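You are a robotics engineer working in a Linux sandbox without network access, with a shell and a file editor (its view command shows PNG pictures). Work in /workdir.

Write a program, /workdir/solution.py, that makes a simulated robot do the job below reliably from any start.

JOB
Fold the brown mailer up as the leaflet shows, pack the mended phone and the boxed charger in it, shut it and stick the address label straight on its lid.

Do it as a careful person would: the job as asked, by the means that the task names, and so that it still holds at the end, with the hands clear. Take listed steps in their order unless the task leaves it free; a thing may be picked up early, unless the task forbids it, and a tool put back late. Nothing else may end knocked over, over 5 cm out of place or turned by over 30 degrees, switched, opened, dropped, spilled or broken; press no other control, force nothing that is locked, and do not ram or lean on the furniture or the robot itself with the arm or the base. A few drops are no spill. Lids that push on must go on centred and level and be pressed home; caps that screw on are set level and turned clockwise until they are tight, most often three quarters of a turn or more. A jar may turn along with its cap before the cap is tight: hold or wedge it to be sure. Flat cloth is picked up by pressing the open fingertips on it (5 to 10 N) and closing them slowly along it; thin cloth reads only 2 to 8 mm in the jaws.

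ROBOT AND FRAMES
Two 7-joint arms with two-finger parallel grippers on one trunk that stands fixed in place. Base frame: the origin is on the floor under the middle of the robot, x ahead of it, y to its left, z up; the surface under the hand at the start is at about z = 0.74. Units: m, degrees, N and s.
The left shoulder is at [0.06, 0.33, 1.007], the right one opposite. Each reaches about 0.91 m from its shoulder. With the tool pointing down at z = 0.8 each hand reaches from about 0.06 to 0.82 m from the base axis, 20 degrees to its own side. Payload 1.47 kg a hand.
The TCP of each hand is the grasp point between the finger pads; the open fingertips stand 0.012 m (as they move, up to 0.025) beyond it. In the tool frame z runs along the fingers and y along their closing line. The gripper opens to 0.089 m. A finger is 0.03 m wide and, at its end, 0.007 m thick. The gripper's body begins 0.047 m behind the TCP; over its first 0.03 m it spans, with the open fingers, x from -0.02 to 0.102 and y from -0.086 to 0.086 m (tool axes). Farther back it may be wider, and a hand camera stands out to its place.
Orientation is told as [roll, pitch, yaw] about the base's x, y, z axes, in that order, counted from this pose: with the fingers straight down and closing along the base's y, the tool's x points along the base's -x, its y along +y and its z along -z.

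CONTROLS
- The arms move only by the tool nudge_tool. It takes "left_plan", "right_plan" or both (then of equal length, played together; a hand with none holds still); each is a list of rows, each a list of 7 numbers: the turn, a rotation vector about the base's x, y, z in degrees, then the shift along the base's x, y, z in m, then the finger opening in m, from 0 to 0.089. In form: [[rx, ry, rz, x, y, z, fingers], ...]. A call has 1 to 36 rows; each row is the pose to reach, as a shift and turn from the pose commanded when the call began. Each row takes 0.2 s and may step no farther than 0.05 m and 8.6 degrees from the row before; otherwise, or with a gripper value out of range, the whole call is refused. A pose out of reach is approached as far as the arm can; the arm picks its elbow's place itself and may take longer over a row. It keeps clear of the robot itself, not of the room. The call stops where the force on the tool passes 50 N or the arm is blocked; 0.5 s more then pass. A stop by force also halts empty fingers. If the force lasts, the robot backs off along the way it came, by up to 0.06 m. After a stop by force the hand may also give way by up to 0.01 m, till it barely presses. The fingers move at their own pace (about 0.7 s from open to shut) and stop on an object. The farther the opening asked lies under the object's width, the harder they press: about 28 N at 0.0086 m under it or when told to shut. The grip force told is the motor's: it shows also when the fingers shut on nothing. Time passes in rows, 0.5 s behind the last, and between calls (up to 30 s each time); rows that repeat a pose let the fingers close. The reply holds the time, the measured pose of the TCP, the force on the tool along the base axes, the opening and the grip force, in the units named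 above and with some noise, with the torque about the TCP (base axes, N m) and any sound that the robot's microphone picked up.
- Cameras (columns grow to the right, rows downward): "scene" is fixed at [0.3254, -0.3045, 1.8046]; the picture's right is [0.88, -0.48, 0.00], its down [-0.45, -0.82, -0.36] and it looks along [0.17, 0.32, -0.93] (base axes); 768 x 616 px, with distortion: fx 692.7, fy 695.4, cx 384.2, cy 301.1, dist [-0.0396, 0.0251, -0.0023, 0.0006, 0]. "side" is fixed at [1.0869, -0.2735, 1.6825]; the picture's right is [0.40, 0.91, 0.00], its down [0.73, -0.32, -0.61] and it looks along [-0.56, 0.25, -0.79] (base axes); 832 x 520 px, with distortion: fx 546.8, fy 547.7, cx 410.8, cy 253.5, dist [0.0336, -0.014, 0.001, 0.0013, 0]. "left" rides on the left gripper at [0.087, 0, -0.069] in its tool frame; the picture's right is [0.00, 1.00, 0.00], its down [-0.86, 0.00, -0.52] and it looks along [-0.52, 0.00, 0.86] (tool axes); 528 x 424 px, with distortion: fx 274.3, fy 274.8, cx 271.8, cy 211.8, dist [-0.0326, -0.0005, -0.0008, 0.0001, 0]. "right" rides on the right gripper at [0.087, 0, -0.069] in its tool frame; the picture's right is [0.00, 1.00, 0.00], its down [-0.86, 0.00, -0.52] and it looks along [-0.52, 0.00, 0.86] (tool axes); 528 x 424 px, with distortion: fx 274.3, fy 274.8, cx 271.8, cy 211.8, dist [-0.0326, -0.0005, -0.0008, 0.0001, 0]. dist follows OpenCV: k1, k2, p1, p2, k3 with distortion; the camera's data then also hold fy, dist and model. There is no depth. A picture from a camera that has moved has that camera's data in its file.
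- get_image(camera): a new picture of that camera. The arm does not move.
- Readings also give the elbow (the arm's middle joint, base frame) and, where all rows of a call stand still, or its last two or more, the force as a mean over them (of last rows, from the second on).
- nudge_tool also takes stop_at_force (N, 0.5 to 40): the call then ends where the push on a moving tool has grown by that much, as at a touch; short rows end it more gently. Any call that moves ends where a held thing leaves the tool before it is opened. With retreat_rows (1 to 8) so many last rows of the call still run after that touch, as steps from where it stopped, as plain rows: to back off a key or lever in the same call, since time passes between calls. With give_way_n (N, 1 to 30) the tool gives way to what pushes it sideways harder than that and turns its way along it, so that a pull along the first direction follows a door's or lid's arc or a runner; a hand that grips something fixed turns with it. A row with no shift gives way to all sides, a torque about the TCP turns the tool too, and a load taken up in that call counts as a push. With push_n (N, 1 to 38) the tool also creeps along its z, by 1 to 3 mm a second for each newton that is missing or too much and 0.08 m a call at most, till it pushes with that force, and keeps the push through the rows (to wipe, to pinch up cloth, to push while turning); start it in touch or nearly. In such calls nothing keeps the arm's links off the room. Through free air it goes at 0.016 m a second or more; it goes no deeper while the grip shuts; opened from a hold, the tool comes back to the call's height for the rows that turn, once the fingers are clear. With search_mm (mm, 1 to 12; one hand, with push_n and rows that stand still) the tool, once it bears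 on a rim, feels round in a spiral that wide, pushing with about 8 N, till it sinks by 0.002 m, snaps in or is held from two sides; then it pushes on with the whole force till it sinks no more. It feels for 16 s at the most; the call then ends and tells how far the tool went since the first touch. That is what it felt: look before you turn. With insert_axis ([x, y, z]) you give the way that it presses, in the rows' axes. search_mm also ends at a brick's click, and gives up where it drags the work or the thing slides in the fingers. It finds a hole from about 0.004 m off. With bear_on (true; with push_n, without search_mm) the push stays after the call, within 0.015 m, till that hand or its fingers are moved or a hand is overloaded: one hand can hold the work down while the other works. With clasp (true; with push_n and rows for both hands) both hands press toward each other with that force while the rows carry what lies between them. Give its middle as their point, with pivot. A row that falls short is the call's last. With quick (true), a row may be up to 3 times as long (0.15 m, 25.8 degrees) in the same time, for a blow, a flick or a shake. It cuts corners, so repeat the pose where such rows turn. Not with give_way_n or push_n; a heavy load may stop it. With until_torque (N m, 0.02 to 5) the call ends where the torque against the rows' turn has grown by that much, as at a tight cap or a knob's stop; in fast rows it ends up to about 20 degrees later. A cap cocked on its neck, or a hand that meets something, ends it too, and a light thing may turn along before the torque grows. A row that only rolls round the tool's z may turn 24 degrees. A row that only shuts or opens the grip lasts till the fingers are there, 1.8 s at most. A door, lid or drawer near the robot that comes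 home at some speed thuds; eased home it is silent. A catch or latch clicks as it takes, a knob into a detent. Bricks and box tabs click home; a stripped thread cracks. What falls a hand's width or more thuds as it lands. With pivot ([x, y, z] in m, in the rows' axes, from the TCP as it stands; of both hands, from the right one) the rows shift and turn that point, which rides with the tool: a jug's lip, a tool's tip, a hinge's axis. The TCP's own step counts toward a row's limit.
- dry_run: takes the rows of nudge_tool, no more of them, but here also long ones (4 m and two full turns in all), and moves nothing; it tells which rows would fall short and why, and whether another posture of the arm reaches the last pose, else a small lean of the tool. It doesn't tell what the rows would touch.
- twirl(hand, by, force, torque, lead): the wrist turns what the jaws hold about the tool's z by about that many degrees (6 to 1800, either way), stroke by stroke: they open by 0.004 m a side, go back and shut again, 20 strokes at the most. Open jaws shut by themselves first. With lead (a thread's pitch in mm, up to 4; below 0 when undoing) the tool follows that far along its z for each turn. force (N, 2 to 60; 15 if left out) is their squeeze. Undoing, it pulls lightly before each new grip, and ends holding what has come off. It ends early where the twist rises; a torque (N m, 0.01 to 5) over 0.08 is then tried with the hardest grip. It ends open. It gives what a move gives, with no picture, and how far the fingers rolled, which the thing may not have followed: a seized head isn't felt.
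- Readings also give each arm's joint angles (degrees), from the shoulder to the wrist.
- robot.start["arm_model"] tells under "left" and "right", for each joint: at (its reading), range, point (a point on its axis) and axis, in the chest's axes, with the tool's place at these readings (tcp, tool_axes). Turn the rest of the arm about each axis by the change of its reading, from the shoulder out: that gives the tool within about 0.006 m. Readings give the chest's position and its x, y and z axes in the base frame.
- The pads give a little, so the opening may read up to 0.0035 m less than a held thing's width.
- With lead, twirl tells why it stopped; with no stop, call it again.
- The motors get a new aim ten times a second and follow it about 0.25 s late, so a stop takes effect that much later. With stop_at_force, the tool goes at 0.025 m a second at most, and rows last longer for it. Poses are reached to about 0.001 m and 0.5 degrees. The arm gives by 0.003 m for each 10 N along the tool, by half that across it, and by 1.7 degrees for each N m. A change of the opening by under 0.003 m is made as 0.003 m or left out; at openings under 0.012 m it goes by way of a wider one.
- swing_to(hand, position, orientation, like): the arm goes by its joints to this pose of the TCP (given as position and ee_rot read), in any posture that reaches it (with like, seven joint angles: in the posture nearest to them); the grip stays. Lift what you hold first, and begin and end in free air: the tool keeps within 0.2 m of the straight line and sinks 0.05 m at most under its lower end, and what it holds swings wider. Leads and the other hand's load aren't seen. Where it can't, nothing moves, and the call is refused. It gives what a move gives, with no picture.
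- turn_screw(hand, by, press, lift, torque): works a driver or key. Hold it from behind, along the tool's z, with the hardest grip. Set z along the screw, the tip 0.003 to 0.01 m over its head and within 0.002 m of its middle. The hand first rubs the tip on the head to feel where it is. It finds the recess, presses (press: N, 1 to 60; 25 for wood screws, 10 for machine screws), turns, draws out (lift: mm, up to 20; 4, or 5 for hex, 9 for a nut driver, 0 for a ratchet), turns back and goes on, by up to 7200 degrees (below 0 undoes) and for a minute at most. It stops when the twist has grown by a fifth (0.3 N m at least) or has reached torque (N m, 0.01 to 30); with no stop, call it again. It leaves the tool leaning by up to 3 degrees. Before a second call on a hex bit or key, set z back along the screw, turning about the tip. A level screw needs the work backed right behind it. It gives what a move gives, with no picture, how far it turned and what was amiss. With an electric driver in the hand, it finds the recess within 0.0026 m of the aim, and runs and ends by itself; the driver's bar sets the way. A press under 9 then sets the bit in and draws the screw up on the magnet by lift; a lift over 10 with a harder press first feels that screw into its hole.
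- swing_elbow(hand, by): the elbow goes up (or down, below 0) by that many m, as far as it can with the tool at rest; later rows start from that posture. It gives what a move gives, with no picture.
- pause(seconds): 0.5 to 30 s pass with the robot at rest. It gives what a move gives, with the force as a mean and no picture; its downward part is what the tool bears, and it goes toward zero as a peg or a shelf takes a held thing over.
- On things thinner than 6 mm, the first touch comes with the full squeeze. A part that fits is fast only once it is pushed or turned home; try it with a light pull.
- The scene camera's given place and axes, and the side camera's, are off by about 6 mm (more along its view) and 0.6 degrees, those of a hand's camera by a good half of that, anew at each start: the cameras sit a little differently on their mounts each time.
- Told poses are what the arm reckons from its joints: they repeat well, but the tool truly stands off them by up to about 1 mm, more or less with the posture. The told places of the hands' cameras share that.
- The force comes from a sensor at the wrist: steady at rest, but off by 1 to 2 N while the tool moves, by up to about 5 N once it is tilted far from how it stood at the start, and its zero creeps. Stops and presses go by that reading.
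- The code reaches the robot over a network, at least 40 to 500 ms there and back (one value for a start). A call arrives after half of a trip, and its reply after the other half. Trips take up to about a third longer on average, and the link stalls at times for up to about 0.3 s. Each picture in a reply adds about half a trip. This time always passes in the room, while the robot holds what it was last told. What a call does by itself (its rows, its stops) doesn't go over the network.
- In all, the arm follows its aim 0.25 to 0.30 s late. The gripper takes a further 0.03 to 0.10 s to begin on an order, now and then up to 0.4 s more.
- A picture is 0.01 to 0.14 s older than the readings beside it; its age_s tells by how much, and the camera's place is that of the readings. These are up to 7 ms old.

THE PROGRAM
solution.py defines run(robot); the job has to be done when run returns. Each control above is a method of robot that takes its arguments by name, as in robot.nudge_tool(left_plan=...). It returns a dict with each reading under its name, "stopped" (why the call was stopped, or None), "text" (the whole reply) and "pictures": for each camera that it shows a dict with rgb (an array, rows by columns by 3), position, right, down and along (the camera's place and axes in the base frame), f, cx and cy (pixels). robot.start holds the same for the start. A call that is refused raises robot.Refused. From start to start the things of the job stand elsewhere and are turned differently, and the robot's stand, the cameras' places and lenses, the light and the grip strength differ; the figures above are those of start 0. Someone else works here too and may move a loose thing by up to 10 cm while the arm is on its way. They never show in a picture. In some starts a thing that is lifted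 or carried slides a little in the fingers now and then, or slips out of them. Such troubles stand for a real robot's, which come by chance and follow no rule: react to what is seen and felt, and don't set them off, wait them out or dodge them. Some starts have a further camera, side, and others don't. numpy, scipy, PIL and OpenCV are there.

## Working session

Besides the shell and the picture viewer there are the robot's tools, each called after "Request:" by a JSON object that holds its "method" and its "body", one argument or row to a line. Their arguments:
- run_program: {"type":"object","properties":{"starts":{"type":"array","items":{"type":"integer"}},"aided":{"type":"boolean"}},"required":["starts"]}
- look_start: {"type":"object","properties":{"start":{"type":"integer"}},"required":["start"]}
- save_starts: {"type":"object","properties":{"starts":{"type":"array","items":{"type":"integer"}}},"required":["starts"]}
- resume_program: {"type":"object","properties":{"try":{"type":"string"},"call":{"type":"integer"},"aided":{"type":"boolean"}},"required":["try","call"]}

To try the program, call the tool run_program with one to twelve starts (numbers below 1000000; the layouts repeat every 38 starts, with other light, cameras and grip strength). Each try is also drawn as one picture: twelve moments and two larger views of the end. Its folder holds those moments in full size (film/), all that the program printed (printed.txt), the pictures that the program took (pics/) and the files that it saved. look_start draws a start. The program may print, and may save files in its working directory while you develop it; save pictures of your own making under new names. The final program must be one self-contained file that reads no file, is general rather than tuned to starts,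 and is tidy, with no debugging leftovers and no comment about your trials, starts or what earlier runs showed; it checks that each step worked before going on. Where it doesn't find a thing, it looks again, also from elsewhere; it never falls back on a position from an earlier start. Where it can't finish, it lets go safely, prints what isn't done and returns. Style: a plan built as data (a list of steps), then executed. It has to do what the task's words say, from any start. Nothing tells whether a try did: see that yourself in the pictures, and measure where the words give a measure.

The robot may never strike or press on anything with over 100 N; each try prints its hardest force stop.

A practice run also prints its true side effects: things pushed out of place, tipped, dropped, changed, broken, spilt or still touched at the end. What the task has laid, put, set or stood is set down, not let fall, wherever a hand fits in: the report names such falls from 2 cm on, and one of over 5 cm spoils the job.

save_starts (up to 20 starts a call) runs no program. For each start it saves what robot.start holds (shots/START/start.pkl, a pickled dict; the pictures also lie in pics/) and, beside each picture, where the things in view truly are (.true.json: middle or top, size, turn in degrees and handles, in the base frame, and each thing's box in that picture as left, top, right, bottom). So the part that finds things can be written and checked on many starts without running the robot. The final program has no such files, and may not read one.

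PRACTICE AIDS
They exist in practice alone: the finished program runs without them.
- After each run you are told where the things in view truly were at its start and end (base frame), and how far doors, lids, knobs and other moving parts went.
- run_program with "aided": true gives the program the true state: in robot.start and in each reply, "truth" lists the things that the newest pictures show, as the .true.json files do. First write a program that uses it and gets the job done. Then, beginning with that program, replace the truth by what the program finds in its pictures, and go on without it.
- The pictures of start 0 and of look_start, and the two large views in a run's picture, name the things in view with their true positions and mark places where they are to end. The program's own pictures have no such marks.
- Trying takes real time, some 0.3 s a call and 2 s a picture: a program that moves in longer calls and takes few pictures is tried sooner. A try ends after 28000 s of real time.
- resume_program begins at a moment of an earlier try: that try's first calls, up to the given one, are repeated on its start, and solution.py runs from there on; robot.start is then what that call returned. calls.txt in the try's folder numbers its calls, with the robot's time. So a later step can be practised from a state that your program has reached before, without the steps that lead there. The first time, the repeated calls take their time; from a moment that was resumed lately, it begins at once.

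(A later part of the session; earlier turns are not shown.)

Request:
{"method": "run_program", "body": {
  "starts": [1079,1027,1030,1032]
}}

```text
start 1079: the program ran to its end; ended at 762 s after 474 calls; force stops 0; side effects: none; picture: runs/101_start1079/film.png
truly, at the start (base frame, m): brown mailer middle [0.577, 0.141, 0.741], turned -62.0 degrees; mended phone middle [0.634, -0.231, 0.754], turned 20.0 degrees; brown mailer inside top [0.581, 0.143, 0.743], turned -62.0 degrees; boxed charger middle [0.673, -0.341, 0.756], turned 20.0 degrees; address label middle [0.631, 0.422, 0.815], turned -81.0 degrees; brown mailer left front ear middle [0.453, 0.202, 0.741], turned to -0.0 degrees (shut 90.0, open 0.0); brown mailer left outer wall middle [0.518, 0.25, 0.741], turned to -0.0 degrees (shut 90.0, open 0.0); brown mailer left wall top middle [0.502, 0.28, 0.741], turned to -0.0 degrees (shut 90.0, open 0.0); brown mailer front wall middle [0.505, 0.102, 0.741], turned to 0.0 degrees (shut 90.0, open 0.0); brown mailer left inner wall middle [0.486, 0.309, 0.741], turned to -0.0 degrees (shut 90.0, open 0.0); brown mailer right front ear middle [0.56, 0.004, 0.741], turned to -0.0 degrees (shut 90.0, open 0.0); brown mailer left back ear middle [0.594, 0.278, 0.741], turned to 0.0 degrees (shut 90.0, open 0.0); brown mailer right inner wall middle [0.668, -0.027, 0.741], turned to -0.0 degrees (shut 90.0, open 0.0); brown mailer right wall top middle [0.652, 0.002, 0.741], turned to -0.0 degrees (shut 90.0, open 0.0); brown mailer back wall middle [0.649, 0.18, 0.741], turned to -0.0 degrees (shut 90.0, open 0.0); brown mailer right outer wall middle [0.636, 0.032, 0.741], turned to -0.0 degrees (shut 90.0, open 0.0)
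truly, at the end (base frame, m): brown mailer middle [0.501, -0.026, 0.741], turned -89.0 degrees; mended phone middle [0.5, -0.025, 0.751], turned 1.0 degrees; brown mailer inside top [0.505, -0.026, 0.743], turned -89.0 degrees; boxed charger middle [0.501, -0.026, 0.769], turned 91.0 degrees; address label middle [0.5, -0.025, 0.802], turned -89.0 degrees; brown mailer right wall top middle [0.502, -0.116, 0.802], turned to 93.9 degrees (shut 90.0, open 0.0); brown mailer right lid wing middle [0.503, -0.106, 0.778], turned to 92.9 degrees (shut 90.0, open 0.0); brown mailer right outer wall middle [0.502, -0.119, 0.772], turned to 89.6 degrees (shut 90.0, open 0.0); brown mailer right inner wall middle [0.502, -0.112, 0.772], turned to 85.4 degrees (shut 90.0, open 0.0); brown mailer right front ear middle [0.473, -0.116, 0.771], turned to 89.4 degrees (shut 90.0, open 0.0); brown mailer right back ear middle [0.53, -0.115, 0.77], turned to 89.5 degrees (shut 90.0, open 0.0); brown mailer left wall top middle [0.499, 0.065, 0.803], turned to 88.5 degrees (shut 90.0, open 0.0); brown mailer left lid wing middle [0.501, 0.056, 0.778], turned to 91.1 degrees (shut 90.0, open 0.0); brown mailer lid middle [0.501, -0.026, 0.8], turned to 91.5 degrees (shut 90.0, open 0.0); brown mailer left outer wall middle [0.499, 0.068, 0.772], turned to 89.5 degrees (shut 90.0, open 0.0); brown mailer left inner wall middle [0.499, 0.061, 0.773], turned to 90.8 degrees (shut 90.0, open 0.0)
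truly, parts that move: brown mailer left front ear turns from 90 (shut) to 0 (open) degrees: -0 at the start, -8.3 to 170.5 on the way, 89.4 at the end; brown mailer left outer wall turns from 90 (shut) to 0 (open) degrees: -0 at the start, -0 to 90.4 on the way, 89.5 at the end; brown mailer left wall top turns from 90 (shut) to 0 (open) degrees: -0 at the start, -0 to 92.6 on the way, 88.5 at the end; brown mailer front wall turns from 90 (shut) to 0 (open) degrees: 0 at the start, -0.2 to 138.9 on the way, 89.3 at the end; brown mailer left inner wall turns from 90 (shut) to 0 (open) degrees: -0 at the start, -0 to 120.3 on the way, 90.8 at the end; brown mailer right front ear turns from 90 (shut) to 0 (open) degrees: -0 at the start, -8.3 to 167.6 on the way, 89.4 at the end; brown mailer left back ear turns from 90 (shut) to 0 (open) degrees: 0 at the start, -31.6 to 144.4 on the way, 89.5 at the end; brown mailer right inner wall turns from 90 (shut) to 0 (open) degrees: -0 at the start, -0 to 109.1 on the way, 85.4 at the end
find the things: done
crease the back wall: done
stand the back wall up: done
stand the front wall up: done
fold the right front ear in: done
fold the right back ear in: done
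raise the right side: done
fold the left front ear in: done
fold the left back ear in: done
raise the left side: done
stand the long walls upright: done
roll the left wall down and lock it: done
roll the right wall down and lock it: done
set the box where there is room: done
fold the left wing: done
fold the right wing: done
fold the tuck flap: done
pack the phone: done
pack the charger: done
shut the lid: done
lay the label on the lid: done
The label lies 2 mm off the middle of the lid and 0.5 degrees askew.
press the label down: done

start 1027: the program ran to its end; ended at 837 s after 473 calls; force stops 0; side effects: none; picture: runs/101_start1027/film.png
truly, at the start (base frame, m): brown mailer middle [0.581, -0.117, 0.741], turned -41.0 degrees; mended phone middle [0.507, -0.493, 0.754], turned 163.0 degrees; brown mailer inside top [0.584, -0.114, 0.743], turned -41.0 degrees; boxed charger middle [0.541, -0.382, 0.756], turned 163.0 degrees; address label middle [0.617, 0.173, 0.815], turned -61.0 degrees; brown mailer left inner wall middle [0.438, 0.01, 0.741], turned to -0.0 degrees (shut 90.0, open 0.0); brown mailer left wall top middle [0.463, -0.012, 0.741], turned to -0.0 degrees (shut 90.0, open 0.0); brown mailer left outer wall middle [0.488, -0.034, 0.741], turned to -0.0 degrees (shut 90.0, open 0.0); brown mailer left back ear middle [0.55, 0.018, 0.741], turned to 0.0 degrees (shut 90.0, open 0.0); brown mailer left lid wing middle [0.611, 0.074, 0.741], turned to 0.0 degrees (shut 90.0, open 0.0); brown mailer left front ear middle [0.444, -0.102, 0.741], turned to -0.0 degrees (shut 90.0, open 0.0); brown mailer back wall middle [0.636, -0.055, 0.741], turned to -0.0 degrees (shut 90.0, open 0.0); label feeder middle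 [0.669, 0.203, 0.777], turned -61.0 degrees; brown mailer lid middle [0.689, 0.005, 0.741], turned to -0.0 degrees (shut 90.0, open 0.0); brown mailer front wall middle [0.527, -0.178, 0.741], turned to 0.0 degrees (shut 90.0, open 0.0); yellow job board middle [0.523, -0.441, 0.743], turned 163.0 degrees
truly, at the end (base frame, m): brown mailer middle [0.466, -0.048, 0.741], turned -90.0 degrees; mended phone middle [0.465, -0.049, 0.751], turned -180.0 degrees; brown mailer inside top [0.47, -0.048, 0.743], turned -90.0 degrees; boxed charger middle [0.467, -0.05, 0.769], turned 90.0 degrees; address label middle [0.468, -0.048, 0.802], turned -89.0 degrees; brown mailer right wall top middle [0.466, -0.139, 0.802], turned to 91.4 degrees (shut 90.0, open 0.0); brown mailer right outer wall middle [0.466, -0.142, 0.772], turned to 89.6 degrees (shut 90.0, open 0.0); brown mailer right lid wing middle [0.467, -0.129, 0.778], turned to 94.0 degrees (shut 90.0, open 0.0); brown mailer right inner wall middle [0.466, -0.135, 0.773], turned to 87.9 degrees (shut 90.0, open 0.0); brown mailer right front ear middle [0.436, -0.139, 0.771], turned to 89.4 degrees (shut 90.0, open 0.0); brown mailer right back ear middle [0.494, -0.139, 0.77], turned to 89.5 degrees (shut 90.0, open 0.0); brown mailer left wall top middle [0.466, 0.042, 0.802], turned to 91.2 degrees (shut 90.0, open 0.0); brown mailer left lid wing middle [0.467, 0.032, 0.778], turned to 93.4 degrees (shut 90.0, open 0.0); brown mailer lid middle [0.466, -0.048, 0.8], turned to 91.5 degrees (shut 90.0, open 0.0); brown mailer left outer wall middle [0.466, 0.045, 0.772], turned to 89.5 degrees (shut 90.0, open 0.0); brown mailer left front ear middle [0.437, 0.042, 0.771], turned to 89.4 degrees (shut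 90.0, open 0.0)
truly, parts that move: brown mailer left inner wall turns from 90 (shut) to 0 (open) degrees: -0 at the start, -0 to 120 on the way, 88.1 at the end; brown mailer left wall top turns from 90 (shut) to 0 (open) degrees: -0 at the start, -0 to 94.1 on the way, 91.2 at the end; brown mailer left outer wall turns from 90 (shut) to 0 (open) degrees: -0 at the start, -0 to 90.5 on the way, 89.5 at the end; brown mailer left back ear turns from 90 (shut) to 0 (open) degrees: 0 at the start, -29.3 to 145.3 on the way, 89.5 at the end; brown mailer left lid wing turns from 90 (shut) to 0 (open) degrees: 0 at the start, 0 to 172 on the way, 93.4 at the end; brown mailer left front ear turns from 90 (shut) to 0 (open) degrees: -0 at the start, -9.5 to 170.8 on the way, 89.4 at the end; brown mailer back wall turns from 90 (shut) to 0 (open) degrees: -0 at the start, -0.1 to 147.6 on the way, 91.2 at the end; brown mailer lid turns from 90 (shut) to 0 (open) degrees: -0 at the start, -90.6 to 91.5 on the way, 91.5 at the end
find the things: done
crease the back wall: done
stand the back wall up: done
stand the front wall up: done
fold the right front ear in: done
fold the right back ear in: done
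raise the right side: done
fold the left front ear in: done
fold the left back ear in: done
raise the left side: done
stand the long walls upright: done
roll the left wall down and lock it: done
roll the right wall down and lock it: done
set the box where there is room: done
fold the left wing: done
fold the right wing: done
fold the tuck flap: done
pack the phone: done
pack the charger: done
shut the lid: done
lay the label on the lid: done
The label lies 4 mm off the middle of the lid and 0.8 degrees askew.
press the label down: done

start 1030: the program ran to its end; ended at 679 s after 467 calls; force stops 0; side effects: none; picture: runs/101_start1030/film.png
truly, at the start (base frame, m): brown mailer middle [0.606, 0.095, 0.741], turned -121.0 degrees; mended phone middle [0.639, -0.318, 0.754], turned -175.0 degrees; brown mailer inside top [0.609, 0.092, 0.743], turned -121.0 degrees; boxed charger middle [0.629, -0.201, 0.756], turned -175.0 degrees; address label middle [0.684, 0.404, 0.815], turned -61.0 degrees; yellow job board middle [0.634, -0.263, 0.743], turned -175.0 degrees; brown mailer front wall middle [0.536, 0.136, 0.741], turned to 0.0 degrees (shut 90.0, open 0.0); brown mailer right front ear middle [0.479, 0.039, 0.741], turned to -0.0 degrees (shut 90.0, open 0.0); brown mailer right inner wall middle [0.509, -0.07, 0.741], turned to -0.0 degrees (shut 90.0, open 0.0); brown mailer left front ear middle [0.594, 0.232, 0.741], turned to -0.0 degrees (shut 90.0, open 0.0); brown mailer right lid wing middle [0.693, -0.078, 0.741], turned to 0.0 degrees (shut 90.0, open 0.0); brown mailer right back ear middle [0.618, -0.043, 0.741], turned to 0.0 degrees (shut 90.0, open 0.0); brown mailer right wall top middle [0.526, -0.041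, 0.741], turned to -0.0 degrees (shut 90.0, open 0.0); brown mailer right outer wall middle [0.543, -0.012, 0.741], turned to -0.0 degrees (shut 90.0, open 0.0); brown mailer left outer wall middle [0.669, 0.201, 0.741], turned to -0.0 degrees (shut 90.0, open 0.0); brown mailer left wall top middle [0.686, 0.23, 0.741], turned to -0.0 degrees (shut 90.0, open 0.0)
truly, at the end (base frame, m): brown mailer middle [0.49, -0.023, 0.741], turned -89.0 degrees; mended phone middle [0.489, -0.023, 0.751], turned -179.0 degrees; brown mailer inside top [0.494, -0.023, 0.743], turned -89.0 degrees; boxed charger middle [0.49, -0.024, 0.769], turned -89.0 degrees; address label middle [0.496, -0.023, 0.802], turned -90.0 degrees; brown mailer right wall top middle [0.491, -0.113, 0.802], turned to 91.7 degrees (shut 90.0, open 0.0); brown mailer right outer wall middle [0.491, -0.116, 0.772], turned to 89.6 degrees (shut 90.0, open 0.0); brown mailer right lid wing middle [0.492, -0.104, 0.778], turned to 92.8 degrees (shut 90.0, open 0.0); brown mailer right inner wall middle [0.491, -0.109, 0.773], turned to 87.7 degrees (shut 90.0, open 0.0); brown mailer right front ear middle [0.462, -0.113, 0.771], turned to 89.4 degrees (shut 90.0, open 0.0); brown mailer right back ear middle [0.52, -0.113, 0.77], turned to 89.5 degrees (shut 90.0, open 0.0); brown mailer left wall top middle [0.489, 0.067, 0.803], turned to 86.4 degrees (shut 90.0, open 0.0); brown mailer left lid wing middle [0.49, 0.058, 0.778], turned to 92.6 degrees (shut 90.0, open 0.0); brown mailer left outer wall middle [0.489, 0.071, 0.772], turned to 89.6 degrees (shut 90.0, open 0.0); brown mailer left inner wall middle [0.489, 0.064, 0.773], turned to 92.9 degrees (shut 90.0, open 0.0); brown mailer lid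 middle [0.49, -0.023, 0.8], turned to 91.5 degrees (shut 90.0, open 0.0)
truly, parts that move: brown mailer front wall turns from 90 (shut) to 0 (open) degrees: 0 at the start, -0.2 to 138 on the way, 89.3 at the end; brown mailer right front ear turns from 90 (shut) to 0 (open) degrees: -0 at the start, -6.4 to 166.6 on the way, 89.4 at the end; brown mailer right inner wall turns from 90 (shut) to 0 (open) degrees: -0 at the start, -0 to 125.7 on the way, 87.7 at the end; brown mailer left front ear turns from 90 (shut) to 0 (open) degrees: -0 at the start, -6.4 to 166.4 on the way, 89.4 at the end; brown mailer right lid wing turns from 90 (shut) to 0 (open) degrees: 0 at the start, 0 to 172 on the way, 92.8 at the end; brown mailer right back ear turns from 90 (shut) to 0 (open) degrees: 0 at the start, -29.1 to 151.1 on the way, 89.5 at the end; brown mailer right wall top turns from 90 (shut) to 0 (open) degrees: -0 at the start, -12.1 to 99.4 on the way, 91.7 at the end; brown mailer right outer wall turns from 90 (shut) to 0 (open) degrees: -0 at the start, -0 to 90.4 on the way, 89.6 at the end
find the things: done
crease the back wall: done
stand the back wall up: done
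stand the front wall up: done
fold the right front ear in: done
fold the right back ear in: done
raise the right side: done
fold the left front ear in: done
fold the left back ear in: done
raise the left side: done
stand the long walls upright: done
roll the left wall down and lock it: done
roll the right wall down and lock it: done
set the box where there is room: done
fold the left wing: done
fold the right wing: done
fold the tuck flap: done
pack the phone: done
pack the charger: done
shut the lid: done
lay the label on the lid: done
The label lies 6 mm off the middle of the lid and 0.2 degrees askew.
press the label down: done

start 1032: the program ran to its end; ended at 740 s after 491 calls; force stops 0; side effects: none; picture: runs/101_start1032/film.png
truly, at the start (base frame, m): brown mailer middle [0.564, -0.069, 0.741], turned -117.0 degrees; mended phone middle [0.63, -0.399, 0.754], turned -55.0 degrees; brown mailer inside top [0.568, -0.07, 0.743], turned -117.0 degrees; boxed charger middle [0.534, -0.467, 0.756], turned -55.0 degrees; address label middle [0.579, 0.26, 0.815], turned -70.0 degrees; brown mailer right inner wall middle [0.477, -0.239, 0.741], turned to -0.0 degrees (shut 90.0, open 0.0); brown mailer right wall top middle [0.492, -0.209, 0.741], turned to -0.0 degrees (shut 90.0, open 0.0); brown mailer right outer wall middle [0.508, -0.179, 0.741], turned to -0.0 degrees (shut 90.0, open 0.0); brown mailer right back ear middle [0.585, -0.205, 0.741], turned to 0.0 degrees (shut 90.0, open 0.0); yellow job board middle [0.585, -0.431, 0.743], turned -55.0 degrees; brown mailer right front ear middle [0.441, -0.132, 0.741], turned to -0.0 degrees (shut 90.0, open 0.0); brown mailer right lid wing middle [0.662, -0.235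, 0.741], turned to 0.0 degrees (shut 90.0, open 0.0); brown mailer back wall middle [0.637, -0.106, 0.741], turned to -0.0 degrees (shut 90.0, open 0.0); brown mailer front wall middle [0.491, -0.032, 0.741], turned to 0.0 degrees (shut 90.0, open 0.0); brown mailer lid middle [0.709, -0.142, 0.741], turned to -0.0 degrees (shut 90.0, open 0.0); brown mailer left front ear middle [0.543, 0.068, 0.741], turned to -0.0 degrees (shut 90.0, open 0.0)
truly, at the end (base frame, m): brown mailer middle [0.496, -0.023, 0.741], turned -89.0 degrees; mended phone middle [0.495, -0.024, 0.751], turned 1.0 degrees; brown mailer inside top [0.5, -0.023, 0.743], turned -89.0 degrees; boxed charger middle [0.497, -0.023, 0.769], turned -89.0 degrees; address label middle [0.494, -0.022, 0.802], turned -89.0 degrees; brown mailer right wall top middle [0.498, -0.113, 0.802], turned to 93.1 degrees (shut 90.0, open 0.0); brown mailer right outer wall middle [0.498, -0.116, 0.772], turned to 89.6 degrees (shut 90.0, open 0.0); brown mailer right lid wing middle [0.499, -0.104, 0.778], turned to 93.2 degrees (shut 90.0, open 0.0); brown mailer right inner wall middle [0.498, -0.109, 0.772], turned to 86.2 degrees (shut 90.0, open 0.0); brown mailer right front ear middle [0.469, -0.114, 0.771], turned to 89.4 degrees (shut 90.0, open 0.0); brown mailer right back ear middle [0.526, -0.112, 0.77], turned to 89.5 degrees (shut 90.0, open 0.0); brown mailer left wall top middle [0.494, 0.067, 0.802], turned to 92.5 degrees (shut 90.0, open 0.0); brown mailer left lid wing middle [0.496, 0.058, 0.778], turned to 93.1 degrees (shut 90.0, open 0.0); brown mailer lid middle [0.496, -0.023, 0.8], turned to 91.5 degrees (shut 90.0, open 0.0); brown mailer left outer wall middle [0.494, 0.071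, 0.772], turned to 89.6 degrees (shut 90.0, open 0.0); brown mailer left inner wall middle [0.494, 0.064, 0.773], turned to 86.8 degrees (shut 90.0, open 0.0)
truly, parts that move: brown mailer right inner wall turns from 90 (shut) to 0 (open) degrees: -0 at the start, -0 to 118.8 on the way, 86.2 at the end; brown mailer right wall top turns from 90 (shut) to 0 (open) degrees: -0 at the start, -1.9 to 99.5 on the way, 93.1 at the end; brown mailer right outer wall turns from 90 (shut) to 0 (open) degrees: -0 at the start, -0 to 90.4 on the way, 89.6 at the end; brown mailer right back ear turns from 90 (shut) to 0 (open) degrees: 0 at the start, -28.8 to 150.5 on the way, 89.5 at the end; brown mailer right front ear turns from 90 (shut) to 0 (open) degrees: -0 at the start, -14.8 to 165.2 on the way, 89.4 at the end; brown mailer right lid wing turns from 90 (shut) to 0 (open) degrees: 0 at the start, 0 to 172 on the way, 93.2 at the end; brown mailer back wall turns from 90 (shut) to 0 (open) degrees: -0 at the start, -0 to 147.5 on the way, 91.2 at the end; brown mailer front wall turns from 90 (shut) to 0 (open) degrees: 0 at the start, -0.2 to 142.1 on the way, 89.3 at the end
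find the things: done
crease the back wall: done
stand the back wall up: done
stand the front wall up: done
fold the right front ear in: done
fold the right back ear in: done
raise the right side: done
fold the left front ear in: done
fold the left back ear in: done
raise the left side: done
stand the long walls upright: done
roll the left wall down and lock it: done
roll the right wall down and lock it: done
set the box where there is room: done
fold the left wing: done
fold the right wing: done
fold the tuck flap: done
pack the phone: done
pack the charger: done
shut the lid: done
lay the label on the lid: done
The label lies 3 mm off the middle of the lid and 0.2 degrees askew.
press the label down: done
```

```bash
cd /workdir; cmp solution.py dev/final_v2.py && echo same; wc solution.py
```

```text
same
 1728 10661 84332 solution.py
```

Request:
{"method": "run_program", "body": {
  "starts": [1039,1040,1049,1053]
}}

```text
start 1039: the program ran to its end; ended at 772 s after 466 calls; force stops 0; side effects: none; picture: runs/102_start1039/film.png
truly, at the start (base frame, m): brown mailer middle [0.539, 0.048, 0.741], turned -111.0 degrees; mended phone middle [0.773, -0.333, 0.754], turned -76.0 degrees; brown mailer inside top [0.542, 0.046, 0.743], turned -111.0 degrees; boxed charger middle [0.66, -0.362, 0.756], turned -76.0 degrees; address label middle [0.601, 0.309, 0.815], turned -74.0 degrees; brown mailer right inner wall middle [0.469, -0.13, 0.741], turned to -0.0 degrees (shut 90.0, open 0.0); brown mailer right wall top middle [0.481, -0.099, 0.741], turned to -0.0 degrees (shut 90.0, open 0.0); brown mailer front wall middle [0.463, 0.077, 0.741], turned to 0.0 degrees (shut 90.0, open 0.0); brown mailer left front ear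 middle [0.505, 0.182, 0.741], turned to -0.0 degrees (shut 90.0, open 0.0); brown mailer right back ear middle [0.572, -0.087, 0.741], turned to 0.0 degrees (shut 90.0, open 0.0); brown mailer right outer wall middle [0.493, -0.068, 0.741], turned to -0.0 degrees (shut 90.0, open 0.0); brown mailer left outer wall middle [0.584, 0.163, 0.741], turned to -0.0 degrees (shut 90.0, open 0.0); brown mailer right lid wing middle [0.652, -0.109, 0.741], turned to 0.0 degrees (shut 90.0, open 0.0); brown mailer left wall top middle [0.596, 0.195, 0.741], turned to -0.0 degrees (shut 90.0, open 0.0); brown mailer right front ear middle [0.422, -0.028, 0.741], turned to -0.0 degrees (shut 90.0, open 0.0); yellow job board middle [0.72, -0.347, 0.743], turned -76.0 degrees
truly, at the end (base frame, m): brown mailer middle [0.492, -0.024, 0.741], turned -89.0 degrees; mended phone middle [0.493, -0.026, 0.751], turned 2.0 degrees; boxed charger middle [0.493, -0.025, 0.769], turned -89.0 degrees; address label middle [0.496, -0.024, 0.802], turned -89.0 degrees; brown mailer right wall top middle [0.494, -0.115, 0.802], turned to 92.2 degrees (shut 90.0, open 0.0); brown mailer right outer wall middle [0.494, -0.118, 0.772], turned to 89.6 degrees (shut 90.0, open 0.0); brown mailer right lid wing middle [0.495, -0.106, 0.778], turned to 91.8 degrees (shut 90.0, open 0.0); brown mailer right inner wall middle [0.494, -0.111, 0.773], turned to 87.1 degrees (shut 90.0, open 0.0); brown mailer right front ear middle [0.465, -0.115, 0.771], turned to 89.4 degrees (shut 90.0, open 0.0); brown mailer left wall top middle [0.491, 0.066, 0.802], turned to 91.6 degrees (shut 90.0, open 0.0); brown mailer right back ear middle [0.522, -0.114, 0.77], turned to 89.5 degrees (shut 90.0, open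 0.0); brown mailer left lid wing middle [0.492, 0.056, 0.778], turned to 93.1 degrees (shut 90.0, open 0.0); brown mailer left outer wall middle [0.491, 0.069, 0.772], turned to 89.6 degrees (shut 90.0, open 0.0); brown mailer left inner wall middle [0.491, 0.062, 0.773], turned to 87.8 degrees (shut 90.0, open 0.0); brown mailer lid middle [0.493, -0.024, 0.8], turned to 91.5 degrees (shut 90.0, open 0.0); brown mailer left front ear middle [0.461, 0.065, 0.771], turned to 89.4 degrees (shut 90.0, open 0.0)
truly, parts that move: brown mailer right inner wall turns from 90 (shut) to 0 (open) degrees: -0 at the start, -0 to 111.1 on the way, 87.1 at the end; brown mailer right wall top turns from 90 (shut) to 0 (open) degrees: -0 at the start, -0 to 99.5 on the way, 92.2 at the end; brown mailer front wall turns from 90 (shut) to 0 (open) degrees: 0 at the start, -0.2 to 140.7 on the way, 89.3 at the end; brown mailer left front ear turns from 90 (shut) to 0 (open) degrees: -0 at the start, -12.1 to 169.2 on the way, 89.4 at the end; brown mailer right back ear turns from 90 (shut) to 0 (open) degrees: 0 at the start, -29.4 to 149.8 on the way, 89.5 at the end; brown mailer right outer wall turns from 90 (shut) to 0 (open) degrees: -0 at the start, -0 to 90.4 on the way, 89.6 at the end; brown mailer left outer wall turns from 90 (shut) to 0 (open) degrees: -0 at the start, -0 to 90.5 on the way, 89.6 at the end; brown mailer right lid wing turns from 90 (shut) to 0 (open) degrees: 0 at the start, 0 to 172 on the way, 91.8 at the end
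find the things: done
crease the back wall: done
stand the back wall up: done
stand the front wall up: done
fold the right front ear in: done
fold the right back ear in: done
raise the right side: done
fold the left front ear in: done
fold the left back ear in: done
raise the left side: done
stand the long walls upright: done
roll the left wall down and lock it: done
roll the right wall down and lock it: done
set the box where there is room: done
fold the left wing: done
fold the right wing: done
fold the tuck flap: done
pack the phone: done
pack the charger: done
shut the lid: done
lay the label on the lid: done
The label lies 4 mm off the middle of the lid and 0.4 degrees askew.
press the label down: done

start 1040: the program ran to its end; ended at 878 s after 535 calls; force stops 0; side effects: none; picture: runs/102_start1040/film.png
truly, at the start (base frame, m): brown mailer middle [0.539, 0.024, 0.741], turned -77.0 degrees; mended phone middle [0.717, -0.225, 0.754], turned -12.0 degrees; brown mailer inside top [0.543, 0.025, 0.743], turned -77.0 degrees; boxed charger middle [0.693, -0.34, 0.756], turned -12.0 degrees; address label middle [0.58, 0.275, 0.815], turned -88.0 degrees; brown mailer left front ear middle [0.435, 0.115, 0.741], turned to -0.0 degrees (shut 90.0, open 0.0); brown mailer left outer wall middle [0.511, 0.145, 0.741], turned to -0.0 degrees (shut 90.0, open 0.0); brown mailer left wall top middle [0.504, 0.178, 0.741], turned to -0.0 degrees (shut 90.0, open 0.0); brown mailer left inner wall middle [0.496, 0.21, 0.741], turned to -0.0 degrees (shut 90.0, open 0.0); brown mailer right inner wall middle [0.582, -0.162, 0.741], turned to -0.0 degrees (shut 90.0, open 0.0); brown mailer front wall middle [0.459, 0.005, 0.741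], turned to 0.0 degrees (shut 90.0, open 0.0); brown mailer right front ear middle [0.486, -0.104, 0.741], turned to -0.0 degrees (shut 90.0, open 0.0); brown mailer right wall top middle [0.574, -0.13, 0.741], turned to -0.0 degrees (shut 90.0, open 0.0); brown mailer left back ear middle [0.592, 0.151, 0.741], turned to 0.0 degrees (shut 90.0, open 0.0); brown mailer right outer wall middle [0.567, -0.097, 0.741], turned to -0.0 degrees (shut 90.0, open 0.0); brown mailer back wall middle [0.619, 0.042, 0.741], turned to -0.0 degrees (shut 90.0, open 0.0)
truly, at the end (base frame, m): brown mailer middle [0.501, -0.021, 0.741], turned -90.0 degrees; mended phone middle [0.501, -0.023, 0.751], turned 0.0 degrees; brown mailer inside top [0.505, -0.021, 0.743], turned -90.0 degrees; boxed charger middle [0.502, -0.021, 0.769], turned -90.0 degrees; address label middle [0.503, -0.02, 0.802], turned -89.0 degrees; brown mailer left wall top middle [0.501, 0.069, 0.803], turned to 88.8 degrees (shut 90.0, open 0.0); brown mailer right wall top middle [0.502, -0.111, 0.802], turned to 91.5 degrees (shut 90.0, open 0.0); brown mailer left outer wall middle [0.501, 0.072, 0.772], turned to 89.5 degrees (shut 90.0, open 0.0); brown mailer right outer wall middle [0.502, -0.115, 0.772], turned to 89.6 degrees (shut 90.0, open 0.0); brown mailer left lid wing middle [0.502, 0.06, 0.778], turned to 91.7 degrees (shut 90.0, open 0.0); brown mailer right lid wing middle [0.503, -0.102, 0.778], turned to 93.5 degrees (shut 90.0, open 0.0); brown mailer left inner wall middle [0.501, 0.065, 0.773], turned to 90.5 degrees (shut 90.0, open 0.0); brown mailer right inner wall middle [0.502, -0.108, 0.773], turned to 87.8 degrees (shut 90.0, open 0.0); brown mailer right front ear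 middle [0.472, -0.111, 0.771], turned to 89.4 degrees (shut 90.0, open 0.0); brown mailer left front ear middle [0.471, 0.069, 0.771], turned to 89.4 degrees (shut 90.0, open 0.0); brown mailer left back ear middle [0.529, 0.069, 0.77], turned to 89.5 degrees (shut 90.0, open 0.0)
truly, parts that move: brown mailer left front ear turns from 90 (shut) to 0 (open) degrees: -0 at the start, -12.6 to 164.5 on the way, 89.4 at the end; brown mailer left outer wall turns from 90 (shut) to 0 (open) degrees: -0 at the start, -0 to 90.4 on the way, 89.5 at the end; brown mailer left wall top turns from 90 (shut) to 0 (open) degrees: -0 at the start, -0 to 93.6 on the way, 88.8 at the end; brown mailer left inner wall turns from 90 (shut) to 0 (open) degrees: -0 at the start, -0 to 120.2 on the way, 90.5 at the end; brown mailer right inner wall turns from 90 (shut) to 0 (open) degrees: -0 at the start, -0 to 115.2 on the way, 87.8 at the end; brown mailer front wall turns from 90 (shut) to 0 (open) degrees: 0 at the start, -0.2 to 141 on the way, 89.3 at the end; brown mailer right front ear turns from 90 (shut) to 0 (open) degrees: -0 at the start, -12.6 to 165 on the way, 89.4 at the end; brown mailer right wall top turns from 90 (shut) to 0 (open) degrees: -0 at the start, -0 to 98.9 on the way, 91.5 at the end
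find the things: done
crease the back wall: done
stand the back wall up: done
stand the front wall up: done
fold the right front ear in: done
fold the right back ear in: done
raise the right side: done
fold the left front ear in: done
fold the left back ear in: done
raise the left side: done
stand the long walls upright: done
roll the left wall down and lock it: done
roll the right wall down and lock it: done
set the box where there is room: done
fold the left wing: done
fold the right wing: done
fold the tuck flap: done
pack the phone: done
pack the charger: done
shut the lid: done
lay the label on the lid: done
The label lies 4 mm off the middle of the lid and 7.4 degrees askew.
press the label down: the label is not straight on the middle of the lid
The label lies 4 mm off the middle of the lid and 6.7 degrees askew.
press the label down: the label is not straight on the middle of the lid
The label lies 4 mm off the middle of the lid and 6.0 degrees askew.
press the label down: the label is not straight on the middle of the lid
Not done: press the label down

start 1049: the program ran to its end; ended at 842 s after 558 calls; force stops 0; side effects: none; picture: runs/102_start1049/film.png
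truly, at the start (base frame, m): brown mailer middle [0.529, -0.036, 0.741], turned -107.0 degrees; mended phone middle [0.797, -0.414, 0.754], turned -90.0 degrees; brown mailer inside top [0.533, -0.037, 0.743], turned -107.0 degrees; boxed charger middle [0.68, -0.414, 0.756], turned -90.0 degrees; address label middle [0.548, 0.277, 0.815], turned -84.0 degrees; brown mailer right inner wall middle [0.472, -0.218, 0.741], turned to -0.0 degrees (shut 90.0, open 0.0); brown mailer right wall top middle [0.482, -0.186, 0.741], turned to -0.0 degrees (shut 90.0, open 0.0); brown mailer right outer wall middle [0.492, -0.154, 0.741], turned to -0.0 degrees (shut 90.0, open 0.0); brown mailer right back ear middle [0.572, -0.167, 0.741], turned to 0.0 degrees (shut 90.0, open 0.0); brown mailer left front ear middle [0.485, 0.096, 0.741], turned to -0.0 degrees (shut 90.0, open 0.0); brown mailer front wall middle [0.451, -0.011, 0.741], turned to -0.0 degrees (shut 90.0, open 0.0); brown mailer right lid wing middle [0.653, -0.184, 0.741], turned to 0.0 degrees (shut 90.0, open 0.0); brown mailer right front ear middle [0.418, -0.119, 0.741], turned to -0.0 degrees (shut 90.0, open 0.0); yellow job board middle [0.742, -0.414, 0.743], turned -90.0 degrees; brown mailer left outer wall middle [0.566, 0.083, 0.741], turned to -0.0 degrees (shut 90.0, open 0.0); brown mailer left wall top middle [0.576, 0.115, 0.741], turned to -0.0 degrees (shut 90.0, open 0.0)
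truly, at the end (base frame, m): brown mailer middle [0.498, -0.023, 0.741], turned -90.0 degrees; mended phone middle [0.498, -0.022, 0.751], turned 0.0 degrees; brown mailer inside top [0.502, -0.023, 0.743], turned -90.0 degrees; boxed charger middle [0.498, -0.022, 0.769], turned -90.0 degrees; address label middle [0.501, -0.022, 0.802], turned -91.0 degrees; brown mailer right wall top middle [0.497, -0.113, 0.802], turned to 93.2 degrees (shut 90.0, open 0.0); brown mailer right outer wall middle [0.497, -0.116, 0.772], turned to 89.6 degrees (shut 90.0, open 0.0); brown mailer right lid wing middle [0.499, -0.104, 0.778], turned to 92.5 degrees (shut 90.0, open 0.0); brown mailer right inner wall middle [0.497, -0.109, 0.772], turned to 86.1 degrees (shut 90.0, open 0.0); brown mailer right front ear middle [0.468, -0.112, 0.771], turned to 89.4 degrees (shut 90.0, open 0.0); brown mailer right back ear middle [0.526, -0.113, 0.77], turned to 89.5 degrees (shut 90.0, open 0.0); brown mailer left wall top middle [0.498, 0.068, 0.803], turned to 87.4 degrees (shut 90.0, open 0.0); brown mailer left lid wing middle [0.5, 0.058, 0.778], turned to 92.8 degrees (shut 90.0, open 0.0); brown mailer left outer wall middle [0.498, 0.071, 0.772], turned to 89.5 degrees (shut 90.0, open 0.0); brown mailer left front ear middle [0.469, 0.068, 0.771], turned to 89.4 degrees (shut 90.0, open 0.0); brown mailer left inner wall middle [0.498, 0.064, 0.773], turned to 91.9 degrees (shut 90.0, open 0.0)
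truly, parts that move: brown mailer right inner wall turns from 90 (shut) to 0 (open) degrees: -0 at the start, -0 to 112.6 on the way, 86.1 at the end; brown mailer right wall top turns from 90 (shut) to 0 (open) degrees: -0 at the start, -3 to 99.4 on the way, 93.2 at the end; brown mailer right outer wall turns from 90 (shut) to 0 (open) degrees: -0 at the start, -0 to 90.4 on the way, 89.6 at the end; brown mailer right back ear turns from 90 (shut) to 0 (open) degrees: 0 at the start, -30.4 to 149.8 on the way, 89.5 at the end; brown mailer left front ear turns from 90 (shut) to 0 (open) degrees: -0 at the start, -11.4 to 171.1 on the way, 89.4 at the end; brown mailer front wall turns from 90 (shut) to 0 (open) degrees: -0 at the start, -0.2 to 140.4 on the way, 89.3 at the end; brown mailer right lid wing turns from 90 (shut) to 0 (open) degrees: 0 at the start, 0 to 172 on the way, 92.5 at the end; brown mailer right front ear turns from 90 (shut) to 0 (open) degrees: -0 at the start, -11.4 to 167 on the way, 89.4 at the end
find the things: done
crease the back wall: done
stand the back wall up: done
stand the front wall up: done
fold the right front ear in: done
fold the right back ear in: done
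raise the right side: done
fold the left front ear in: done
fold the left back ear in: done
raise the left side: done
stand the long walls upright: done
roll the left wall down and lock it: done
roll the right wall down and lock it: the tab has not clicked into its slot
roll the right wall down and lock it: the tab has not clicked into its slot
roll the right wall down and lock it: done
set the box where there is room: done
fold the left wing: done
fold the right wing: done
fold the tuck flap: done
pack the phone: done
pack the charger: done
shut the lid: done
lay the label on the lid: done
The label lies 4 mm off the middle of the lid and 0.5 degrees askew.
press the label down: done

start 1053: the program ran to its end; ended at 899 s after 493 calls; force stops 0; side effects: none; picture: runs/102_start1053/film.png
truly, at the start (base frame, m): brown mailer middle [0.55, -0.08, 0.741], turned -100.0 degrees; mended phone middle [0.578, -0.381, 0.754], turned -1.0 degrees; brown mailer inside top [0.554, -0.081, 0.743], turned -100.0 degrees; boxed charger middle [0.576, -0.498, 0.756], turned -1.0 degrees; address label middle [0.633, 0.249, 0.815], turned -121.0 degrees; brown mailer left front ear middle [0.49, 0.045, 0.741], turned to -0.0 degrees (shut 90.0, open 0.0); brown mailer left outer wall middle [0.571, 0.042, 0.741], turned to -0.0 degrees (shut 90.0, open 0.0); brown mailer left wall top middle [0.577, 0.075, 0.741], turned to -0.0 degrees (shut 90.0, open 0.0); brown mailer front wall middle [0.469, -0.066, 0.741], turned to 0.0 degrees (shut 90.0, open 0.0); brown mailer left inner wall middle [0.583, 0.108, 0.741], turned to -0.0 degrees (shut 90.0, open 0.0); brown mailer left back ear middle [0.649, 0.017, 0.741], turned to 0.0 degrees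 (shut 90.0, open 0.0); brown mailer back wall middle [0.631, -0.094, 0.741], turned to -0.0 degrees (shut 90.0, open 0.0); brown mailer right inner wall middle [0.517, -0.268, 0.741], turned to -0.0 degrees (shut 90.0, open 0.0); brown mailer right front ear middle [0.451, -0.177, 0.741], turned to -0.0 degrees (shut 90.0, open 0.0); label feeder middle [0.684, 0.218, 0.777], turned -121.0 degrees; brown mailer right wall top middle [0.522, -0.236, 0.741], turned to -0.0 degrees (shut 90.0, open 0.0)
truly, at the end (base frame, m): brown mailer middle [0.493, -0.021, 0.741], turned -90.0 degrees; mended phone middle [0.492, -0.022, 0.751], turned 1.0 degrees; brown mailer inside top [0.497, -0.021, 0.743], turned -90.0 degrees; boxed charger middle [0.493, -0.021, 0.769], turned -90.0 degrees; address label middle [0.498, -0.02, 0.802], turned -89.0 degrees; brown mailer right wall top middle [0.494, -0.112, 0.802], turned to 91.0 degrees (shut 90.0, open 0.0); brown mailer right outer wall middle [0.494, -0.115, 0.772], turned to 89.5 degrees (shut 90.0, open 0.0); brown mailer right lid wing middle [0.495, -0.102, 0.778], turned to 93.8 degrees (shut 90.0, open 0.0); brown mailer right inner wall middle [0.494, -0.108, 0.773], turned to 88.3 degrees (shut 90.0, open 0.0); brown mailer right front ear middle [0.465, -0.112, 0.771], turned to 89.4 degrees (shut 90.0, open 0.0); brown mailer right back ear middle [0.522, -0.111, 0.77], turned to 89.5 degrees (shut 90.0, open 0.0); brown mailer left wall top middle [0.493, 0.069, 0.802], turned to 90.9 degrees (shut 90.0, open 0.0); brown mailer left lid wing middle [0.494, 0.059, 0.778], turned to 93.6 degrees (shut 90.0, open 0.0); brown mailer lid middle [0.494, -0.021, 0.8], turned to 91.5 degrees (shut 90.0, open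 0.0); brown mailer left outer wall middle [0.493, 0.072, 0.772], turned to 89.5 degrees (shut 90.0, open 0.0); brown mailer left inner wall middle [0.493, 0.065, 0.773], turned to 88.4 degrees (shut 90.0, open 0.0)
truly, parts that move: brown mailer left front ear turns from 90 (shut) to 0 (open) degrees: -0 at the start, -12.1 to 163.3 on the way, 89.4 at the end; brown mailer left outer wall turns from 90 (shut) to 0 (open) degrees: -0 at the start, -0 to 90.5 on the way, 89.5 at the end; brown mailer left wall top turns from 90 (shut) to 0 (open) degrees: -0 at the start, -1.8 to 93.3 on the way, 90.9 at the end; brown mailer front wall turns from 90 (shut) to 0 (open) degrees: 0 at the start, -0.2 to 140.8 on the way, 89.3 at the end; brown mailer left inner wall turns from 90 (shut) to 0 (open) degrees: -0 at the start, -0 to 121.2 on the way, 88.4 at the end; brown mailer left back ear turns from 90 (shut) to 0 (open) degrees: 0 at the start, -30.1 to 148 on the way, 89.5 at the end; brown mailer back wall turns from 90 (shut) to 0 (open) degrees: -0 at the start, -0 to 147.8 on the way, 91.2 at the end; brown mailer right inner wall turns from 90 (shut) to 0 (open) degrees: -0 at the start, -0 to 127.4 on the way, 88.3 at the end
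find the things: done
crease the back wall: done
stand the back wall up: done
stand the front wall up: done
fold the right front ear in: done
fold the right back ear in: done
raise the right side: done
fold the left front ear in: done
fold the left back ear in: done
raise the left side: done
stand the long walls upright: done
roll the left wall down and lock it: done
roll the right wall down and lock it: done
set the box where there is room: done
fold the left wing: done
fold the right wing: done
fold the tuck flap: done
pack the phone: done
pack the charger: done
shut the lid: done
lay the label on the lid: done
The label lies 6 mm off the middle of the lid and 0.8 degrees askew.
press the label down: done
```

```bash
cd /workdir; ls runs/102_start1040/ runs/102_start1040/film; ls runs/102_start1040/pics | tail -30; grep -n "askew" solution.py
```

```text
runs/102_start1040/:
calls.txt
film
film.png
pics
printed.txt
solution.py

runs/102_start1040/film:
00_0s.png
01_73s.png
02_183s.png
03_362s.png
04_470s.png
05_548s.png
06_618s.png
07_651s.png
08_696s.png
09_782s.png
10_862s.png
11_878s.png
525_scene.json
525_scene.png
526_left.json
526_left.png
527_right.json
527_right.png
541_scene.json
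541_scene.png
542_left.json
542_left.png
543_right.json
543_right.png
544_scene.json
544_scene.png
545_left.json
545_left.png
546_right.json
546_right.png
551_scene.json
551_scene.png
552_left.json
552_left.png
553_right.json
553_right.png
558_scene.json
558_scene.png
559_left.json
559_left.png
560_right.json
560_right.png
1630:    print(f'The label lies {off:.0f} mm off the middle of the lid and {skew:.1f} degrees askew.')
```

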